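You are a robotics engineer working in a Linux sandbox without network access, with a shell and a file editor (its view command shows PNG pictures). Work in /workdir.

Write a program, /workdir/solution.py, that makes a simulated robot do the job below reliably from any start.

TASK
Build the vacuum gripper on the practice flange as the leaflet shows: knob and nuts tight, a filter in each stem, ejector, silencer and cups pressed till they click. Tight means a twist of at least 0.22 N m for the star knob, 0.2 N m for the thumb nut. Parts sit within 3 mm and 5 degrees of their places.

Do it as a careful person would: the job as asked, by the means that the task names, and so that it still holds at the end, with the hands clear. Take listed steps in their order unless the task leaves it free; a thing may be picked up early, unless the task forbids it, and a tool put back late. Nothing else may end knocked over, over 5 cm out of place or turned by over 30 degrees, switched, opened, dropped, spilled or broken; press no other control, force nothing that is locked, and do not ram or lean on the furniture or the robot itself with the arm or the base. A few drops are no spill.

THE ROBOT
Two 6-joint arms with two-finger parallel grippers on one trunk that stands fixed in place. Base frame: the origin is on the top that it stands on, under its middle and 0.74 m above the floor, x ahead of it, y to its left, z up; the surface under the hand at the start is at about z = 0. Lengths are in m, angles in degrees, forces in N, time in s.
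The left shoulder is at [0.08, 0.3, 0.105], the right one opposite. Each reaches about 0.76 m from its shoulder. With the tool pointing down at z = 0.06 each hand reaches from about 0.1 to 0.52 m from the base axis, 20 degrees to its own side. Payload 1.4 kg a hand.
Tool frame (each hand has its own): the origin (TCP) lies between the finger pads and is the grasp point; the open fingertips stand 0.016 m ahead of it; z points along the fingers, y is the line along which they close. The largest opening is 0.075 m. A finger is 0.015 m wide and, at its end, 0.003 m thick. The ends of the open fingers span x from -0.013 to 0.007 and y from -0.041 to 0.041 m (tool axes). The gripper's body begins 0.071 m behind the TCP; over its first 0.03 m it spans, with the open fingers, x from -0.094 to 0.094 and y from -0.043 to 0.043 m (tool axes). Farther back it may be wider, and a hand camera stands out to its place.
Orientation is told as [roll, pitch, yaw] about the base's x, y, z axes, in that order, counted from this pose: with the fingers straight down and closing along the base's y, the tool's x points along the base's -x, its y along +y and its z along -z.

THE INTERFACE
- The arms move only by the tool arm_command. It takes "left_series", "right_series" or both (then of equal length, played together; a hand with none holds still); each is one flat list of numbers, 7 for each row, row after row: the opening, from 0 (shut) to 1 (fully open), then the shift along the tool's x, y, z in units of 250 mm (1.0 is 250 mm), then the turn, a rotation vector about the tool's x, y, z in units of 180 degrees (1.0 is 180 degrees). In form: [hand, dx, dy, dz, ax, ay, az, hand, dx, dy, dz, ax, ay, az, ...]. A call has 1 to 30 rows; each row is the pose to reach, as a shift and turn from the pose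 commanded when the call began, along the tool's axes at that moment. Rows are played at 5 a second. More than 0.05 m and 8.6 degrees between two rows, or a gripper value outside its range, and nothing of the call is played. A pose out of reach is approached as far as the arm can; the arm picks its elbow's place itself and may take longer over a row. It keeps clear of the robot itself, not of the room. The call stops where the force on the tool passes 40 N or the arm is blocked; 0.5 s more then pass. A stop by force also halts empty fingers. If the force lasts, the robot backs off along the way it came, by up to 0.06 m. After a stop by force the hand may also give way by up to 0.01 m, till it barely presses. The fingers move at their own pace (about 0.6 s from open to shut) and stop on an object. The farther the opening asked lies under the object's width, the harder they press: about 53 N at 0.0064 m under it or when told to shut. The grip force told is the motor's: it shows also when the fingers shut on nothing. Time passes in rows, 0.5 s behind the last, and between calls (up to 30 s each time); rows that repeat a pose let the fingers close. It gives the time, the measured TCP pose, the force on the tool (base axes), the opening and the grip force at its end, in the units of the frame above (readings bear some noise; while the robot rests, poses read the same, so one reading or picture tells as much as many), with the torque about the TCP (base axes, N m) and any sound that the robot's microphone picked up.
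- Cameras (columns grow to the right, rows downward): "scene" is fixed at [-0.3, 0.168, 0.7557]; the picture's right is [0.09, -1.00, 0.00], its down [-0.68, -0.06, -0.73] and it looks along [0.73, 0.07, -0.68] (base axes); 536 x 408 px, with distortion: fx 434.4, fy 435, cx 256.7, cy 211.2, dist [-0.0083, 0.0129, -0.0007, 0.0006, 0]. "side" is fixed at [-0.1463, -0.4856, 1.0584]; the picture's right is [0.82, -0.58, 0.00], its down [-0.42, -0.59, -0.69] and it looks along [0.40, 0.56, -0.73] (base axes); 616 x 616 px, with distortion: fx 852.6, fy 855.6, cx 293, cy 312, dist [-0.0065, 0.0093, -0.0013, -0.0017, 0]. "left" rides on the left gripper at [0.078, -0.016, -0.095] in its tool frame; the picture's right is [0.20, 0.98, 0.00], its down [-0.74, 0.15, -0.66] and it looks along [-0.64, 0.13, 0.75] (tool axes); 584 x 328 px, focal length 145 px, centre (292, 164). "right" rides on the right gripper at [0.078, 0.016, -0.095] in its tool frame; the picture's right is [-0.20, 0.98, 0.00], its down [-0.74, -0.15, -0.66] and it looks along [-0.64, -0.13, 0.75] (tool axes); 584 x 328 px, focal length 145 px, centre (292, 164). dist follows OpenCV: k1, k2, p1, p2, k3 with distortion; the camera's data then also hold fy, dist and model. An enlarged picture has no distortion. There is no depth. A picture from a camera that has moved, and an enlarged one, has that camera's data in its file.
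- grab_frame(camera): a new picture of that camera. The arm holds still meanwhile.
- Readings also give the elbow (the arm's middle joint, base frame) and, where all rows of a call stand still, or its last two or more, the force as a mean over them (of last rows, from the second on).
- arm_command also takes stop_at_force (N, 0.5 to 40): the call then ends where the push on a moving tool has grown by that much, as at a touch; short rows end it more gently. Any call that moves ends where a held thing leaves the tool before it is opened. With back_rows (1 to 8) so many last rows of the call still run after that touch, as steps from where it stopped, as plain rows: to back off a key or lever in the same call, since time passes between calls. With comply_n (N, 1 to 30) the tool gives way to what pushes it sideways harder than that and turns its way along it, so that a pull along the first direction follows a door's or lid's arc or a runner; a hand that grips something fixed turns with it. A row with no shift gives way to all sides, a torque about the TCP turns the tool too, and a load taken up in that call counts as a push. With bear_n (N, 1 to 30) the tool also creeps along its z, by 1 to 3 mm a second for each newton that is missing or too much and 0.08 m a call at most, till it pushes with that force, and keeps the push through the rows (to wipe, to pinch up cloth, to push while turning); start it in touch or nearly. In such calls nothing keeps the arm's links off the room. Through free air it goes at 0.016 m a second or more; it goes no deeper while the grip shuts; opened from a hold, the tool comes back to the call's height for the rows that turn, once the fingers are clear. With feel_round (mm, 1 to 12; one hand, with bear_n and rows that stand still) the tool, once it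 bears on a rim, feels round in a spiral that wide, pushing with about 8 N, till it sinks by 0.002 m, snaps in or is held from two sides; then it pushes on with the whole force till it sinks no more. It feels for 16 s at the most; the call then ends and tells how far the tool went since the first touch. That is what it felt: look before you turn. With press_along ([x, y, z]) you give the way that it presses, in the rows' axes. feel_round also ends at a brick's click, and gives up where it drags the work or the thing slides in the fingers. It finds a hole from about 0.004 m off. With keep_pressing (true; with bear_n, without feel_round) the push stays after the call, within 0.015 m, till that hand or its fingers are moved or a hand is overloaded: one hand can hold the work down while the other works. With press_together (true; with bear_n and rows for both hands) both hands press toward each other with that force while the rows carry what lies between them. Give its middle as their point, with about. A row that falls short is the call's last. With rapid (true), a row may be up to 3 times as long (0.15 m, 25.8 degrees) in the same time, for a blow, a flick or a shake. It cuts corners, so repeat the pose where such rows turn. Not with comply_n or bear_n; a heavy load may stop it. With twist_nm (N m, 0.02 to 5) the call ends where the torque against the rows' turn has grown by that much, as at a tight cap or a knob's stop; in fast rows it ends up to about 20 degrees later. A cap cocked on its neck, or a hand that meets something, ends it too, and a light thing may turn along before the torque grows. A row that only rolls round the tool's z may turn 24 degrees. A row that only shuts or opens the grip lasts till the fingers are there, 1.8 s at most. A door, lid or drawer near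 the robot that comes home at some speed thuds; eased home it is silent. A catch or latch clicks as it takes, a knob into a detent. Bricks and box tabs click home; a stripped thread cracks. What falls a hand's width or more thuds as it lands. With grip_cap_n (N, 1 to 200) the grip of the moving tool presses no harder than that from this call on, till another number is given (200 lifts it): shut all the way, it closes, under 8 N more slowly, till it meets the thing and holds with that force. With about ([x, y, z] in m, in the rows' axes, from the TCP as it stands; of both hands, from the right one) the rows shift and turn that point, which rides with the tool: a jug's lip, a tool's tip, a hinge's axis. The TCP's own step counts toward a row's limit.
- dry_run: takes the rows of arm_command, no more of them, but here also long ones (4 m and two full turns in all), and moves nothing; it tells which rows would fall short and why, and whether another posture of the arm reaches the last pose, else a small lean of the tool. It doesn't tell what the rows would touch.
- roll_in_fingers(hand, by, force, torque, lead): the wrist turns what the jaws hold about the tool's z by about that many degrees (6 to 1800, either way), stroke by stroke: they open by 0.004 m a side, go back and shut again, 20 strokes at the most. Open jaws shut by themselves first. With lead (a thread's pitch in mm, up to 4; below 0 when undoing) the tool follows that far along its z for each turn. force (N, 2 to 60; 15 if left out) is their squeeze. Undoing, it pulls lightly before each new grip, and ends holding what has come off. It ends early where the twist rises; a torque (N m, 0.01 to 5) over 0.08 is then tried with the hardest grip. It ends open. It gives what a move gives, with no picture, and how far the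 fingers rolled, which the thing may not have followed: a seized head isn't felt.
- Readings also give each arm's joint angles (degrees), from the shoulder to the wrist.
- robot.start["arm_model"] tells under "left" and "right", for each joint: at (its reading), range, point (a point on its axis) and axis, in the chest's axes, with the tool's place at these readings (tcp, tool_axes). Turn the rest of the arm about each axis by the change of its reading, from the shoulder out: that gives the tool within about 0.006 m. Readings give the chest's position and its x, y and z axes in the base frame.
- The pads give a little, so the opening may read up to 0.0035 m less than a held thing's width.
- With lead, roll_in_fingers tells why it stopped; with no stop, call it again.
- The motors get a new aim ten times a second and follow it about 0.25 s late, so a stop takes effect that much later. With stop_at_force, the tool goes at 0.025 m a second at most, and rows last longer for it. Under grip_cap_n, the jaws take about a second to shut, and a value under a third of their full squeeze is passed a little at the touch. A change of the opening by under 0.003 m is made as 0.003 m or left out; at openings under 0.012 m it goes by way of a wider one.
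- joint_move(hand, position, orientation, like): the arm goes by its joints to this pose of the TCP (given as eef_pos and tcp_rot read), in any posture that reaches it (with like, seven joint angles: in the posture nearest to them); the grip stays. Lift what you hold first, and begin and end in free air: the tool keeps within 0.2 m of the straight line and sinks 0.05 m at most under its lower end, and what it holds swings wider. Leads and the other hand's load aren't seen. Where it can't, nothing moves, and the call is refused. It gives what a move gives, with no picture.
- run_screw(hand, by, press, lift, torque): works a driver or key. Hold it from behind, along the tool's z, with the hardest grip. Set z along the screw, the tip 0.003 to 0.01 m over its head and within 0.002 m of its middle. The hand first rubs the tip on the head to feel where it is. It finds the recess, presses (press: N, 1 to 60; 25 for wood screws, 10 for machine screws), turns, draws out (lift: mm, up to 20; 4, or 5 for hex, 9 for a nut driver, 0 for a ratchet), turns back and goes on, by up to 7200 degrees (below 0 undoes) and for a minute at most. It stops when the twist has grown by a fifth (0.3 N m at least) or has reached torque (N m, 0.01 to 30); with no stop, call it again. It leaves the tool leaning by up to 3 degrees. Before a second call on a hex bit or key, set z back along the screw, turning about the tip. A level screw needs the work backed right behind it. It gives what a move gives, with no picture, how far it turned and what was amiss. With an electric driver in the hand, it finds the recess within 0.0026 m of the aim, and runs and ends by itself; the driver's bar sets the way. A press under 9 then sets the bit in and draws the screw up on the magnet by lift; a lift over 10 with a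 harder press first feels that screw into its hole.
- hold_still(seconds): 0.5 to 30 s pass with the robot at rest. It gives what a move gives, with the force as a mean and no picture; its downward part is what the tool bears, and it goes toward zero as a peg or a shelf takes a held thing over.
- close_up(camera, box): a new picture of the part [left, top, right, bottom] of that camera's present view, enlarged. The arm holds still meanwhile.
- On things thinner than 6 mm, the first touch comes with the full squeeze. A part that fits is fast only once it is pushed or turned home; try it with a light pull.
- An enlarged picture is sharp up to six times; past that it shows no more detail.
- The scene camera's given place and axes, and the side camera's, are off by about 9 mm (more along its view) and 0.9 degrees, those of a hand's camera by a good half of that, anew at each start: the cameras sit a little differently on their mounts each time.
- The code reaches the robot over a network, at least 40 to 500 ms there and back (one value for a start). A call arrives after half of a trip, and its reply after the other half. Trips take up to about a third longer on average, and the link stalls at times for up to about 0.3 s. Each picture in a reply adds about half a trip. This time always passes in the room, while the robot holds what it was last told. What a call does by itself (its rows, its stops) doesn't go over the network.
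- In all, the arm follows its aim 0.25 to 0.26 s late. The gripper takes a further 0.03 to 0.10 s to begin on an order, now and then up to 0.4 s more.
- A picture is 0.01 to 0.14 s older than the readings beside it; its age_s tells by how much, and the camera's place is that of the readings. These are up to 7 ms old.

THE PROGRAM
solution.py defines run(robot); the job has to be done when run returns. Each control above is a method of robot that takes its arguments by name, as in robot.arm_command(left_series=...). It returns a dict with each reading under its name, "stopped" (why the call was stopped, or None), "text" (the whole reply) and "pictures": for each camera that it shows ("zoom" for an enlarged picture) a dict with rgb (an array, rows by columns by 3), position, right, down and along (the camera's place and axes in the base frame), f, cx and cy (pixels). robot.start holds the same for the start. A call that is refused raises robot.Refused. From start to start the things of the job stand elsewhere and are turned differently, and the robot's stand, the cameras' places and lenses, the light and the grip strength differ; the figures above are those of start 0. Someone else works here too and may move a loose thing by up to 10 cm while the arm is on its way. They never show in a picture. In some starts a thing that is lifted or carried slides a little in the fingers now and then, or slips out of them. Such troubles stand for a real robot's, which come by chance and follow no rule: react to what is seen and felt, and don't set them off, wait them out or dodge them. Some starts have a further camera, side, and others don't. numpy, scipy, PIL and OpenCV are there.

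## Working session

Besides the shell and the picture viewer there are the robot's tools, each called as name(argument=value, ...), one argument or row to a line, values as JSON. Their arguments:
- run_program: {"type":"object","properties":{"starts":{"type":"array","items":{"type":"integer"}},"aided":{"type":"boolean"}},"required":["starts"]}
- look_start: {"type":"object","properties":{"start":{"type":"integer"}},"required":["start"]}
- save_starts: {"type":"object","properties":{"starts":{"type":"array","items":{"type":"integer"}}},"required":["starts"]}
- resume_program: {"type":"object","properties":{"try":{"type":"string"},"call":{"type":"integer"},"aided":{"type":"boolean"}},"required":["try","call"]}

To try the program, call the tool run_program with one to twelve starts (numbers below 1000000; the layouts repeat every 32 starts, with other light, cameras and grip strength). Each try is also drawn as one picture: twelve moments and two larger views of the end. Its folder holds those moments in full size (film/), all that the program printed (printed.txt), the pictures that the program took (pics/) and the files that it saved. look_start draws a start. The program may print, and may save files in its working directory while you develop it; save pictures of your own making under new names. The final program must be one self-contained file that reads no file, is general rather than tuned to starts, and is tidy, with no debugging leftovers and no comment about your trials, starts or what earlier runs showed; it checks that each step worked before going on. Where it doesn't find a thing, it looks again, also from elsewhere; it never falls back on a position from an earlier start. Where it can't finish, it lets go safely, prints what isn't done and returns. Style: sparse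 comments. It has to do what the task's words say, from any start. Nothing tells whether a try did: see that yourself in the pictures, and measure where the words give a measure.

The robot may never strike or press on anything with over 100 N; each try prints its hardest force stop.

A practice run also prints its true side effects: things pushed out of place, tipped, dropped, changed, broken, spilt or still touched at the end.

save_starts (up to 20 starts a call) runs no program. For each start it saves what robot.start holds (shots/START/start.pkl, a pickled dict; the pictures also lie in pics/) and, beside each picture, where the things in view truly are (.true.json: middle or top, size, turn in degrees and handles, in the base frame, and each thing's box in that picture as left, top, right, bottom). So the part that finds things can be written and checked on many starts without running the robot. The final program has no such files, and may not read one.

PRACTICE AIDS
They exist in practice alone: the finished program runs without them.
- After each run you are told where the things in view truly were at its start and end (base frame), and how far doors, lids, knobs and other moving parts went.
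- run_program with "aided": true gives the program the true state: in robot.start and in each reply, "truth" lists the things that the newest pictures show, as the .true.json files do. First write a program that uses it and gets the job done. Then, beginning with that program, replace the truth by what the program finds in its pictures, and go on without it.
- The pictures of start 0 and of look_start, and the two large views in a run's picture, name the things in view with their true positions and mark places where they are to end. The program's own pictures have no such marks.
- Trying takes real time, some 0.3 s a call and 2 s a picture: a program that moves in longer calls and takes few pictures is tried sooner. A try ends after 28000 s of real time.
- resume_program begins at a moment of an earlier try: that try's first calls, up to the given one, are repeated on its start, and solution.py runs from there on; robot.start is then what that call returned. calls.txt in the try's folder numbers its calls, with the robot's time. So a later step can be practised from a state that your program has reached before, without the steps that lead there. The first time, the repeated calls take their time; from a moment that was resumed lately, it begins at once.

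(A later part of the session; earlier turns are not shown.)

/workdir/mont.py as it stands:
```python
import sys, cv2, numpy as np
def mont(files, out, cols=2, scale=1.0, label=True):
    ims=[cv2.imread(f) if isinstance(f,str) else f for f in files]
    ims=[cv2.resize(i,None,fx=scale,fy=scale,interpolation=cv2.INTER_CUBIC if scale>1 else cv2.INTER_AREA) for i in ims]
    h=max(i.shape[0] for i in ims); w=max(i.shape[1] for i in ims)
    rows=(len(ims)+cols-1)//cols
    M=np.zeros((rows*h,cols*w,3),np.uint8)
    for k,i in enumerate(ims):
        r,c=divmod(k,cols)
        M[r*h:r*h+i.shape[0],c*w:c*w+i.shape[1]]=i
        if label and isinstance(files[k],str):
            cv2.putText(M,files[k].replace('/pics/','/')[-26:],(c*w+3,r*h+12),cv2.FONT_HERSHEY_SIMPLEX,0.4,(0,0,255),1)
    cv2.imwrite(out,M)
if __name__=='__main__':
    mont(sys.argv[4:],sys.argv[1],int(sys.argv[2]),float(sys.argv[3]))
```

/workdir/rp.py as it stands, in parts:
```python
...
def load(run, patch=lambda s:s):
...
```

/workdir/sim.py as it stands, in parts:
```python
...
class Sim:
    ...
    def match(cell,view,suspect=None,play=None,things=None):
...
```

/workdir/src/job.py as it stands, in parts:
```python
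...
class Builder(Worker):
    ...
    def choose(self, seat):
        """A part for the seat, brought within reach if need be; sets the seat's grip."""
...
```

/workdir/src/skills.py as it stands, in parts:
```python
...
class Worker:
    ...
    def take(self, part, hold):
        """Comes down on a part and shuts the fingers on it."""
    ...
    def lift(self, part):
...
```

```bash
cd /workdir; awk '/===== filter/{p=1} p' runs/039_start32/notes.txt | grep -v "candidate\|route" | cut -c1-150 | head -40; echo; awk '/===== filter/{p=1} p' runs/039_start36/notes.txt | grep -v "candidate\|route\|  look" | cut -c1-150 | head -120
```

```text
[663 1318] ===== filter 12 real 1870 cpu 62
[663 1318] chose filter [390.4  91.8   4.2] [  -0.4   -0.  -119.5] cost 0.32 tilt 22 stroke 0
[665 1323]    look left tray100/112 filt95/42 filt95/42 filt92/41 fram100/29 keep94/35 x2 18 
[667 1325]    look left tray100/13 filt92/41 filt88/42 filt88/18 x2 4 
[669 1330] take filter [-1.21  0.46 -0.61] [ 0.1 -0.4  0.6]
[670 1331] took filter 0.0103 [ 9.6 -0.  32. ] [158.   -1.  -92.5]
[673 1334]    look left tray100/39 filt93/32 filt89/49 x2 19 
[673 1334] lifted [ 8.7 -0.  32.4] [161.8  -0.7 -92.7] [-0.6  0.5  0.2]
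[673 1334] TROUBLE a pose lies out of reach
[677 1339]    look left flan33/18 tray94/91 stem78/73 filt100/39 filt93/49 filt92/40 filt95/40 nut91/12 fram100/36 keep84/75 x2 5 
[680 1344]    look left tray97/35 filt95/24 filt91/49 filt88/17 x2 10 
[681 1348]   at [ 0.1 -0.3 17.6] [ 0.  -0.2  0.2] [-0.1  0.5  0.2]
[682 1350]   at [ 0.2 -0.3  1.4] [ 0.   0.2 -0.1] [-0.4  0.6  0.8]
[683 1352]   at [-0.6 -0.1 -0.2] [0.  0.1 0. ] [0.2 0.2 6.1]
[686 1356] chose filter [391.4  92.6   4.3] [  -0.5   -0.1 -119.5] cost 0.32 tilt 22 stroke 0
[688 1358]    look left tray100/112 filt100/42 filt97/40 filt90/41 fram100/30 keep89/39 x2 11 
[690 1360]    look left tray100/17 filt92/41 filt88/43 filt88/18 x2 8 
[691 1362] take filter [ 0.6  -0.61  0.04] [ 0.2  0.1 -0.6]
[692 1364] took filter 0.0105 [ 7.2 -0.  32.1] [158.1  -0.9 -92.3]
[695 1367]    look left tray100/40 filt97/38 filt93/44 x2 11 
[695 1367] lifted [ 6.5  0.1 32.4] [161.2  -0.7 -92.4] [-0.3  0.2 -0.2]
[695 1367] TROUBLE a pose lies out of reach
[699 1372]    look left flan88/17 tray97/86 stem65/75 filt97/42 filt95/44 filt92/41 filt95/41 nut73/26 fram100/37 keep87/72 x2 2 
[702 1377]    look left tray100/35 filt90/41 filt93/44 filt89/19 x2 5 
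[703 1380]   at [-0.3  0.1 16.7] [0.  0.1 0.1] [ 0.4  0.3 -0.4]
[704 1383]   at [0.4 0.2 2.3] [-0.  0.  0.] [ 0.9  0.2 -0.4]
[705 1384]   at [-0.3  0.3 -0.4] [0.1 0.  0.1] [-1.2  0.4  3.9]
[708 1388] chose filter [391.4  93.5   4.4] [   0.5   -0.8 -119.5] cost 0.32 tilt 22 stroke 0
[710 1391]    look left tray100/112 filt95/42 filt95/43 filt95/41 fram100/30 keep97/34 x2 7 
[712 1393]    look left tray100/20 filt92/41 filt93/43 filt88/18 x2 9 
[713 1395] take filter [-0.35  0.65  0.93] [-0.8 -0.1 -0.8]
[714 1396] took filter 0.0105 [ 8.5  0.  31. ] [157.9  -0.9 -92.3]
[717 1400]    loosened filter 0.79 -> 0.91
[717 1400]    look left tray100/41 filt96/33 filt79/48 x2 11 
[717 1400] lifted [ 7.5 -0.4 31.5] [160.4  -0.3 -92.5] [-1.1  0.2  0.1]
[717 1400] TROUBLE a pose lies out of reach
[721 1404]    look left flan100/17 tray96/84 stem78/74 filt97/42 filt93/48 filt95/41 filt95/41 nut80/30 fram100/36 keep90/72 x2 6 
[724 1410]    look left tray100/36 filt90/41 filt80/46 filt93/16 x2 14 
[725 1413]   at [ 0.   0.9 16.8] [-0.   0.1  0. ] [-0.7  0.3 -0.4]
[726 1415]   at [0.7 0.8 2. ] [ 0.1 -0.1  0.1] [ 0.6 -0.5 -0.2]

[652 1083] ===== filter 12 real 1625 cpu 58
[652 1083] chose filter [389.4  88.9   4. ] [  -0.4   -0.1 -134.7] cost 0.37 tilt 28 stroke 0
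[659 1096] take filter [-0.9   0.3  -0.19] [-1.   0.2  0. ]
[660 1097] took filter 0.0104 [11.3 -0.  31.3] [152.4   5.6 -79.4]
[663 1100] lifted [ 9.5  0.2 31.8] [157.4   5.  -79.1] [-0.5 -0.4  0.7]
[663 1100] TROUBLE a pose lies out of reach
[670 1108]   at [-0.5  0.4 17.7] [ 1.4  0.4 -0.1] [ 0.8 -0.2 -0.4]
[671 1110]   at [ 0.3 -0.3  7.6] [ 0.5  0.2 -0.1] [0.4 0.4 3. ]
[672 1111]   at [-0.7  1.6  0.9] [0.7 0.3 0. ] [-0.1 -0.4  1. ]
[675 1115] chose filter [288.  -14.    4.2] [  -0.4   -0.1 -134.6] cost 0.37 tilt 28 stroke 0
[682 1126] take filter [-0.    0.72 -0.25] [ 0.3  0.6 -0.3]
[683 1127] took filter 0.0104 [11.4  0.  31.4] [152.3  -4.4 -98.3]
[686 1130] lifted [ 9.1  0.3 32.5] [155.9  -3.9 -98.6] [ 1.2 -1.4  0.3]
[686 1130] TROUBLE a pose lies out of reach
[695 1143]   at [-0.9  0.9 15.9] [ 0.1 -0.   0.1] [ 0.1  0.3 -0.9]
[696 1145]   at [1.8 0.2 0.7] [-0.  -0.  -0.1] [0.3 1.2 2.6]
[697 1146]   at [0.5 0.4 0.5] [-0.   0.1  0.1] [-0.4  0.3  3.1]
[700 1150] chose filter [288.2 -13.9   4.2] [  -0.4   -0.1 -134.6] cost 0.37 tilt 28 stroke 0
[706 1158] take filter [ 0.74 -0.41 -0.84] [0.  0.1 0.1]
[707 1159] took filter 0.0104 [10.1  0.  32.7] [152.3  -4.4 -98.3]
[710 1162] lifted [ 8.6  0.2 33.5] [154.9  -4.  -98.5] [ 0.2  0.6 -0.4]
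[710 1162] TROUBLE a pose lies out of reach
[719 1175]   at [ 1.3  0.7 17.2] [-0.1 -0.  -0.2] [-0.5  0.7 -0.9]
[720 1177]   at [0.5 0.5 7.3] [ 0.4 -0.1  0. ] [-0.2  0.9  4.2]
[721 1178]   at [0.4 1.1 0.3] [ 0.6 -0.2  0. ] [0.5 1.7 4.2]
[724 1182] chose filter [389.9  88.7   4.1] [  -0.4   -0.2 -134.8] cost 0.37 tilt 28 stroke 0
[730 1190] take filter [ 1.22  0.09 -0.81] [-0.1 -0.1 -0.4]
[731 1191] took filter 0.0104 [10.   0.  32.8] [152.6   5.6 -79.3]
[734 1194] lifted [ 8.1  0.7 34. ] [155.2   4.6 -78.8] [ 0.1  0.7 -0.9]
[734 1194] TROUBLE a pose lies out of reach
[743 1208]   at [ 0.2  0.7 17. ] [ 0.  -0.2 -0. ] [-0.5  0.5 -0.3]
[744 1210]   at [-0.4  0.8  2.3] [0.1 0.1 0. ] [ 1.2 -0.3 -0.2]
[745 1211]   at [-0.6  0.6 -0.3] [0.2 0.1 0. ] [0.1 0.5 2.9]
[748 1215] chose filter [389.5  88.8   4.8] [   0.7   -0.3 -134.7] cost 0.37 tilt 28 stroke 0
[753 1220] take filter [ 0.08 -0.58  1.19] [ 0.4 -0.7 -0.2]
[754 1221] took filter 0.0104 [ 9.9  0.  30.9] [152.4   5.7 -79.3]
[757 1224] lifted [ 8.3 -0.3 31.1] [156.4   5.4 -79.2] [ 1.9 -0.9 -1.2]
[757 1224] TROUBLE a pose lies out of reach
[765 1235]   at [ 0.2 -0.  16.3] [-0.2 -0.  -0.1] [ 0.2 -0.3  0.4]
[766 1237]   at [0.2 1.5 2. ] [ 0.3  0.1 -0.2] [-0.1 -0.7 -0.2]
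[767 1238]   at [0.  1.3 0.7] [0.3 0.1 0.1] [-0.6 -0.1  4.8]
[770 1241] chose filter [388.9  90.4   4.9] [   2.    -0.3 -134.6] cost 0.37 tilt 28 stroke 0
[775 1246] take filter [ 0.69  0.82 -0.1 ] [ 0.6 -0.2  0.9]
[776 1247] took filter 0.0104 [10.2  0.  30.8] [152.5   5.6 -79.3]
[779 1250] lifted [ 8.7  0.2 32. ] [155.8   5.1 -79.1] [ 0.3  0.8 -0.8]
[786 1262]   at [-1.6 -1.4 19.2] [ 0.3 -0.1 31.5] [ 0.1 -0.5  1.4]
[787 1265]   at [-0.6  2.   4.1] [ 0.5  0.1 31.2] [ 0.8 -0.6  0.6]
[788 1266]   at [-1.3  1.  -0.3] [ 0.7  0.2 31.4] [1.4 0.3 1.5]
[792 1269] inspect filter 0.92 [-0.1 -0.  -0.5] [ 0.3 -0.  31.4]
[792 1269] ===== filter 13 real 1814 cpu 69
[792 1269] chose filter [287.4 -13.2   4.6] [   1.1   -0.2 -134.5] cost 0.32 tilt 22 stroke 0
[800 1285] take filter [-0.26 -0.25  0.45] [ 0.3  0.1 -0.4]
[801 1286] took filter 0.0104 [ 7.6  0.  31.6] [158.3  -3.6 -98.8]
[804 1289] lifted [ 6.1  0.1 31.9] [162.1  -3.1 -99. ] [-0.8 -0.6 -1.3]
[806 1292]    loosened filter 0.73 -> 0.73
[811 1303]   at [ 0.1 -1.  18.1] [-0.   0.  62.4] [0.4 0.7 0.7]
[812 1305]   at [-0.4  0.8  2.1] [ 0.2 -0.1 62. ] [0.8 0.4 0.7]
[813 1306]   at [-0.4  1.1  0.3] [ 0.7 -0.2 62.3] [ 0.1 -0.1  3.6]
[817 1310] inspect filter 0.92 [-0.   0.1 -0.5] [-0.1  0.1 62.3]
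[817 1310] ===== filter 14 real 1858 cpu 71
[817 1310] chose filter [321.1  20.7   4.4] [  -0.3   -0.2 -134.6] cost 0.27 tilt 16 stroke 0
[825 1325] take filter [-0.77  0.77  0.65] [-0.2 -1.1  0.1]
[826 1326] took filter 0.0104 [ 6.8  0.  31.2] [163.9  -0.6 -92.2]
[829 1329] lifted [ 5.2  0.3 31.5] [168.2  -0.7 -92.2] [ 0.1  0.  -0.4]
[836 1341]   at [ 1.1 -0.8 17.7] [-0.  0. 27.] [ 2.2 -0.2  0.8]
[837 1344]   at [-1.1  0.7  1.9] [ 0.2 -0.2 27.2] [-0.5 -0.9  0.3]
[838 1345]   at [-0.4  0.8 -0.2] [ 0.8 -0.2 27.2] [-0.2 -0.4  3.3]
[842 1348] inspect filter 0.84 [-0.2 -0.1 -0.8] [-0.1 -0.2 27.1]
[842 1348] ===== filter 15 real 1896 cpu 73
[842 1348] chose filter [355.1  56.1   4.3] [  -0.5   -0.2 -134.5] cost 0.27 tilt 16 stroke 0
[849 1359] take filter [-0.7   0.08  0.6 ] [ 0.8 -0.4  0.1]
[850 1360] took filter 0.0104 [ 6.3 -0.  31.5] [164.1   1.4 -85.3]
[853 1363]    loosened filter 0.70 -> 0.95
[853 1363] lifted [ 5.4  0.5 29.7] [170.8  -1.1 -84.9] [ 0.1 -0.3 -0.9]
[855 1365]    loosened filter 0.70 -> 0.68
[859 1374]   at [ 0.1  0.3 17. ] [ 0.1  0.1 27.6] [ 0.7 -0.6  0.3]
[860 1376]   at [ 0.4 -0.   2.9] [ 0.1  0.  27.7] [ 0.  -0.3  0.5]
[861 1377]   at [0.3 0.  1.4] [ 0.5  0.  27.7] [0.8 0.2 7.4]
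[865 1380] inspect filter 0.95 [0. 0. 0.] [-0.   0.1 27.7]
[865 1380] ===== cup 16 real 1927 cpu 76
[865 1380] chose cup [133.5  -1.8  -0. ] [-0. -0. -0.] cost 0.29 tilt 33 stroke 0
[871 1390] take cup [0.25 0.68 1.76] [-0.1  0.   0.3]
[872 1392] took cup 0.0348 [ 7.2 -0.  23.6] [-148.1   -7.3  101.6]
[875 1395]    loosened cup 0.56 -> 0.53
[875 1395] lifted [ 5.3 -1.  24.8] [-148.7   -6.6  102. ] [ 0.   1.1 -0.3]
[877 1400]    loosened cup 0.73 -> 0.74
[880 1404]    loosened cup 0.30 -> 0.89
[882 1410]   at [ 1.2  0.1 25. ] [   0.    -0.  -150.3] [ 0.1  0.3 -1.3]
[883 1412]   at [ 0.1  0.2 10.2] [  -0.1   -0.  -150.3] [1.1 0.1 0.8]
[884 1414]   at [-0.5  0.6  1. ] [  -0.7   -0.2 -150.2] [-0.1  1.1  3.2]
[887 1418] press 19 [-2.3  0.1 18.9] 0.0389 []
[888 1419] HEARD snap None
[888 1419] press 21.5 [-0.7  0.4 19.1] 0.0389 ['snap']
[892 1423] inspect cup 1.00 [-0.3  0.1 -0.2] [   0.    -0.  -150.2]
[892 1423] ===== cup 17 real 1984 cpu 78
[892 1423] chose cup [305.3 135.8   0.1] [-0. -0.  0.] cost 0.20 tilt 22 stroke 0
[898 1433] take cup [-0.44 -0.24 -0.26] [-1.1 -0.4  0.2]
[899 1436] took cup 0.0351 [ 5.7 -0.  26.2] [-167.3  -18.1  144.2]
[902 1438]    loosened cup 0.43 -> 0.41
[902 1438] lifted [ 4.9 -0.2 27. ] [-166.3  -19.1  143.9] [ 0.3 -0.7 -0.4]
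[904 1442]    loosened cup 0.62 -> 0.76
[907 1447]    loosened cup 0.65 -> 0.83
[909 1453]   at [ 0.1  0.  25.2] [  0.1  -0.1 176.6] [ 0.5  0.  -1.4]
[910 1455]   at [-0.3  0.8  9.3] [  0.1  -0.1 176.6] [ 0.7 -0.8 -0.1]
[911 1457]   at [-0.8  0.5  0.6] [ -0.3  -0.6 176.7] [1.5 0.6 3.7]
[914 1461] press 19 [ 0.1 -0.6 19. ] 0.0389 []
[915 1462] HEARD snap None
[915 1462] press 21.5 [ 0.1  0.1 21.8] 0.0389 ['snap']
[919 1466] inspect cup 1.00 [-0.1  0.1  0.1] [ -0.1  -0.2 176.6]
[919 1466] ===== cup 18 real 2041 cpu 81
[919 1466] chose cup [220.  449.2  -0.2] [-0.  -0.1 48.7] cost 0.15 tilt 16 stroke 0
[925 1475] take cup [0.85 0.73 1.46] [ 0.1 -0.5 -0.6]
[926 1478] took cup 0.0351 [ 1.5  0.  25.8] [-178.4  -15.6  174. ]
[929 1481]    loosened cup 0.62 -> 0.59
[929 1481] lifted [ 0.8 -0.8 27.2] [-177.7  -15.3  174. ] [-0.5  0.3 -0.7]
[931 1484]    loosened cup 0.70 -> 0.74
[934 1490]    loosened cup 0.33 -> 0.81
[936 1496]   at [ 0.2  0.4 24.1] [ -0.1   0.  120.4] [-1.1 -0.1 -0.1]
[937 1498]   at [0.5 0.6 9. ] [ -0.1  -0.  120.5] [ 0.3 -0.7  1. ]
[938 1500]   at [0.  1.2 0.5] [ -0.1  -0.7 120.5] [ 0.4 -0.9  4.2]
```

```bash
cd /workdir; cat > t.py <<'E'
import pickle
for run,ns in (('039_start36',[658,659,660,661,662,663,664,665,666,667,668,669,784,785,806,807,808,809,829,831,833,834,853,855,856,857,875,877,880,902,904,907]),):
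    L={n:(nm,a,r) for n,nm,a,r in pickle.load(open(f'runs/{run}/log.pkl','rb'))}
    for n in ns:
        t=L[n][2].get('truth')
        if t and L[n][0]=='close_up': print(n,[(x['name'][:6],x['centre'],x['tilt']) for x in t if x['name'] in('filter','suction cup') and (x['centre'][2]>0.03 or x['tilt'])])
E
python3 t.py; rm -f v/*.png; python3 mont.py v/a.png 2 1.0 runs/039_start36/fits/0663_0.jpg runs/039_start36/fits/0853_0.jpg runs/039_start36/fits/0875_0.jpg runs/039_start36/fits/0880_0.jpg
```

```text
663 [('filter', [0.387, 0.09, 0.062], 0)]
667 [('filter', [0.386, 0.091, 0.058], 5)]
784 [('filter', [0.545, 0.285, 0.119], 6)]
806 [('filter', [0.548, 0.285, 0.098], 0), ('filter', [0.472, 0.353, 0.143], 5)]
809 [('filter', [0.548, 0.285, 0.098], 0), ('filter', [0.474, 0.354, 0.116], 5)]
829 [('filter', [0.548, 0.285, 0.098], 0), ('filter', [0.317, 0.023, 0.06], 0), ('filter', [0.477, 0.356, 0.098], 0)]
831 [('filter', [0.548, 0.285, 0.098], 0), ('filter', [0.421, 0.16, 0.138], 4), ('filter', [0.477, 0.356, 0.098], 0)]
834 [('filter', [0.548, 0.285, 0.098], 0), ('filter', [0.423, 0.162, 0.116], 4), ('filter', [0.477, 0.356, 0.098], 0)]
853 [('filter', [0.548, 0.285, 0.098], 0), ('filter', [0.352, 0.057, 0.061], 1), ('filter', [0.424, 0.163, 0.098], 0), ('filter', [0.477, 0.356, 0.098], 0)]
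855 [('filter', [0.548, 0.285, 0.098], 0), ('filter', [0.353, 0.235, 0.133], 6), ('filter', [0.424, 0.163, 0.098], 0), ('filter', [0.477, 0.356, 0.098], 0)]
875 [('filter', [0.548, 0.285, 0.098], 0), ('filter', [0.354, 0.234, 0.098], 0), ('filter', [0.424, 0.163, 0.098], 0), ('filter', [0.477, 0.356, 0.098], 0), ('suctio', [0.132, 0.001, 0.064], 0)]
877 [('filter', [0.548, 0.285, 0.098], 0), ('filter', [0.354, 0.234, 0.098], 0), ('filter', [0.424, 0.163, 0.098], 0), ('filter', [0.477, 0.356, 0.098], 0), ('suctio', [0.54, 0.284, 0.158], 1)]
880 [('filter', [0.548, 0.285, 0.098], 0), ('filter', [0.354, 0.234, 0.098], 0), ('filter', [0.424, 0.163, 0.098], 0), ('filter', [0.477, 0.356, 0.098], 0), ('suctio', [0.541, 0.286, 0.134], 1)]
902 [('filter', [0.548, 0.285, 0.098], 0), ('filter', [0.354, 0.234, 0.098], 0), ('filter', [0.424, 0.163, 0.098], 0), ('filter', [0.477, 0.356, 0.098], 0), ('suctio', [0.303, 0.138, 0.065], 0), ('suctio', [0.548, 0.285, 0.107], 0)]
904 [('filter', [0.548, 0.285, 0.098], 0), ('filter', [0.354, 0.234, 0.098], 0), ('filter', [0.424, 0.163, 0.098], 0), ('filter', [0.477, 0.356, 0.098], 0), ('suctio', [0.474, 0.359, 0.158], 2), ('suctio', [0.548, 0.285, 0.107], 0)]
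907 [('filter', [0.548, 0.285, 0.098], 0), ('filter', [0.354, 0.234, 0.098], 0), ('filter', [0.424, 0.163, 0.098], 0), ('filter', [0.477, 0.356, 0.098], 0), ('suctio', [0.473, 0.356, 0.135], 1), ('suctio', [0.548, 0.285, 0.107], 0)]
```

View /workdir/v/a.png

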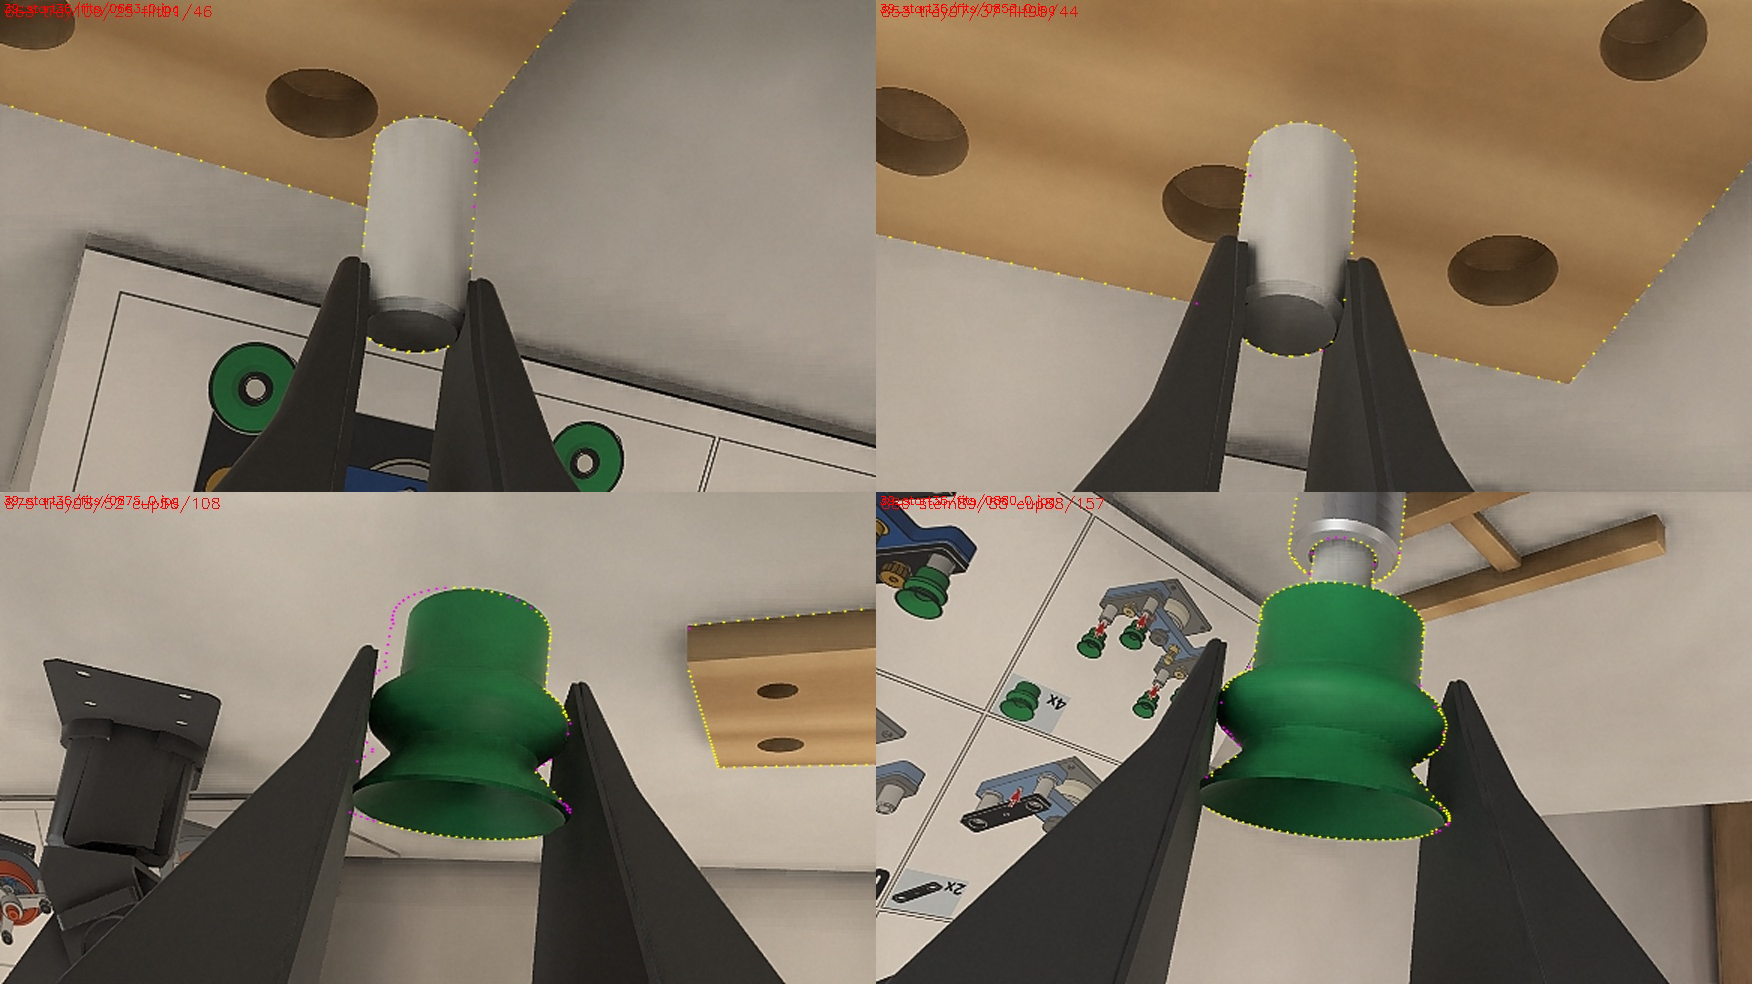

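```bash
cd /workdir; cat > t.py <<'E'
import pickle,re
names={'frame':'gripper frame','knob':'star knob','stem':'cup stem','keeper':'keeper plate','nut':'thumb nut','filter':'filter','cup':'suction cup','silencer':'silencer','ejector':'ejector'}
for run in ('039_start32','039_start35','039_start36','039_start42'):
    L={n:(nm,a,r) for n,nm,a,r in pickle.load(open(f'runs/{run}/log.pkl','rb'))}
    kind=None; out={}; last=None
    for line in open(f'runs/{run}/notes.txt'):
        m=re.match(r'\[(\d+) ',line)
        if not m: continue
        n=int(m[1])
        if '] took' in line: kind=line.split()[3]
        if '   look left' in line: last=n
        if '  at [' in line and last:
            t=[x for x in L[last][2].get('truth') or [] if names[kind] in x['name']]
            if t: out.setdefault(kind,[]).append(max(t,key=lambda x:x['centre'][2])['tilt'])
            last=None
    print(run,out)
E
python3 t.py
cat > t2.py <<'E'
from rp import *
np.set_printoptions(precision=1, suppress=True, linewidth=220)
run=sys.argv[1]
g,LOG,cks=load(run)
cks=[ck for ck in cks if next(s for s in g['restore'](run,ck).seats if not s.done).kind=='filter']
for prof in ([(6,0),(6,23.4),(5.3,24)],[(5.3,0),(6,0.7),(6,23.3),(5.3,24)],[(5,0),(6,1),(6,23),(5,24)],[(5.5,0),(6,.5),(6,23),(5,24)],[(4.8,0),(6,1.2),(6,22.8),(4.8,24)]):
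    g['SHAPES']['filter']=g['Shape']([g['Round']('white',prof)]); out=[]
    for ck in cks:
        B=g['restore'](run,ck); seat=next(s for s in B.seats if not s.done)
        try:
            part=B.choose(seat); B.take(part,seat.grip.hold); a=part.local.copy(); B.lift(part); d=g['gap'](a,part.local)
            out.append(np.r_[d[[0,2]]*1e3,np.degrees(d[4])])
        except (End,g['Trouble']) as e: pass
    print(prof,*out)
E
python3 t2.py 039_start36 > /tmp/a & python3 t2.py 039_start42 > /tmp/b; wait; cat /tmp/a /tmp/b
```

```text
039_start32 {'keeper': [0, 1, 0, 0, 0, 1, 1], 'cup': [0], 'frame': [2], 'knob': [0], 'stem': [0, 1, 1, 1], 'filter': [4, 4, 4, 3, 3, 3]}
039_start35 {'frame': [1], 'knob': [0, 0, 0, 0, 0], 'stem': [1, 0, 1, 3, 2, 2, 2, 3], 'keeper': [0, 0]}
039_start36 {'keeper': [1, 0, 0, 0], 'cup': [1, 1, 1, 1, 1], 'frame': [1], 'knob': [0], 'stem': [0, 1, 1, 1, 0, 1], 'filter': [5, 4, 3, 3, 5, 6, 5, 4, 6]}
039_start42 {'keeper': [1, 0, 0, 0], 'frame': [1, 0, 0, 0], 'knob': [1, 0, 0, 0, 0, 0, 0, 1, 0, 0, 0, 0, 0, 0, 0, 1, 0], 'stem': [0, 1, 0, 0], 'filter': [3, 3, 0, 5, 4, 4, 1, 2, 4, 4], 'cup': [1, 1, 1, 1]}
[(6, 0), (6, 23.4), (5.3, 24)] [-1.79  0.49 -4.96] [-1.49  0.37 -3.9 ] [-1.55  0.25 -4.3 ] [-0.84 -1.78 -6.82]
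[(5.3, 0), (6, 0.7), (6, 23.3), (5.3, 24)] [-0.53 -0.56 -2.36] [-0.39 -0.38 -1.34] [-0.74 -0.1  -2.18] [-0.59 -0.52 -1.98]
[(5, 0), (6, 1), (6, 23), (5, 24)] [ 0.28 -1.16 -0.66] [ 0.34 -0.73  0.53] [-0.15 -0.41 -0.78] [-0.03 -0.64 -0.06]
[(5.5, 0), (6, 0.5), (6, 23), (5, 24)] [-0.59 -0.36 -2.12] [-0.3  -0.54 -1.67] [-0.67 -0.28 -2.32] [-0.53 -0.66 -2.08]
[(4.8, 0), (6, 1.2), (6, 22.8), (4.8, 24)] [ 0.83 -1.65  0.25] [ 0.85 -1.02  1.69] [ 0.28 -0.53  0.65] [ 0.39 -0.82  1.12]
[(6, 0), (6, 23.4), (5.3, 24)] [-2.26  1.35 -2.24] [-0.74 -1.57 -8.05] [-1.84 -0.37 -4.85] [-1.09 -0.49 -4.11]
[(5.3, 0), (6, 0.7), (6, 23.3), (5.3, 24)] [-0.86 -0.37 -1.44] [-0.1  -0.7  -1.18] [-0.99 -0.78 -2.83] [-0.49 -0.38 -1.9 ]
[(5, 0), (6, 1), (6, 23), (5, 24)] [-0.23 -0.81 -1.37] [ 0.61 -1.2  -0.26] [-0.3  -1.26 -1.5 ] [-0.06 -0.48 -0.23]
[(5.5, 0), (6, 0.5), (6, 23), (5, 24)] [-1.1   0.12 -1.91] [ 0.04 -0.92 -0.84] [-0.92 -0.95 -2.92] [-0.46 -0.52 -1.64]
[(4.8, 0), (6, 1.2), (6, 22.8), (4.8, 24)] [ 0.23 -1.14 -0.39] [ 1.04 -1.43  0.56] [ 0.16 -1.47 -0.26] [ 0.33 -0.75  0.87]
```

```bash
cd /workdir; ls runs | tr '\n' ' '; echo; grep -il "left the\|slip\|thud\|leaves\|lost\|dropped" runs/*/texts.txt runs/*/printed.txt runs/*/calls.txt 2>/dev/null | head -20; grep -h "HEARD" runs/*/notes.txt | awk '{print $4,$5,$6}' | sort | uniq -c; grep -h "loosened" runs/039*/notes.txt | awk '$7-$5>0.2{print}' | grep -v cup | head -20; head -5 runs/039_start35/calls.txt
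```

```text
001_start0 004_start0 005_start0 006_start0 007_start0 008_start0 009_start0 010_start0 011_start0 012_start0 013_start0 014_start0 015_start0 016_start0 017_start0 018_start0 019_start0 020_start0 021_start0 022_start0 023_start0 024_start0 025_start0 026_start0 027_start0 028_start0 029_start0 030_start0 031_start0 032_start0 033_start0 034_start0 035_start0 036_start0 037_start0 038_start0 038_start1 038_start21 038_start3 038_start6 038_start9 039_start32 039_start35 039_start36 039_start42 
     15 snap None 
[258 493]    loosened tray 0.00 -> 0.50
[621 1249]    loosened silencer 0.55 -> 0.87
[242 416]    loosened tray 0.00 -> 1.00
[853 1363]    loosened filter 0.70 -> 0.95
[683 1164]    loosened tray 0.66 -> 0.89
[813 1340]    loosened filter 0.52 -> 0.79
[824 1357]    loosened filter 0.18 -> 0.46
[825 1357]    loosened filter 0.38 -> 0.75
[830 1367]    loosened filter 0.31 -> 0.56
[835 1376]    loosened filter 0.47 -> 1.00
1 0.6 s close_up
2 1.6 s close_up
3 4.3 s arm_command
4 7.5 s arm_command
5 10.2 s arm_command
```

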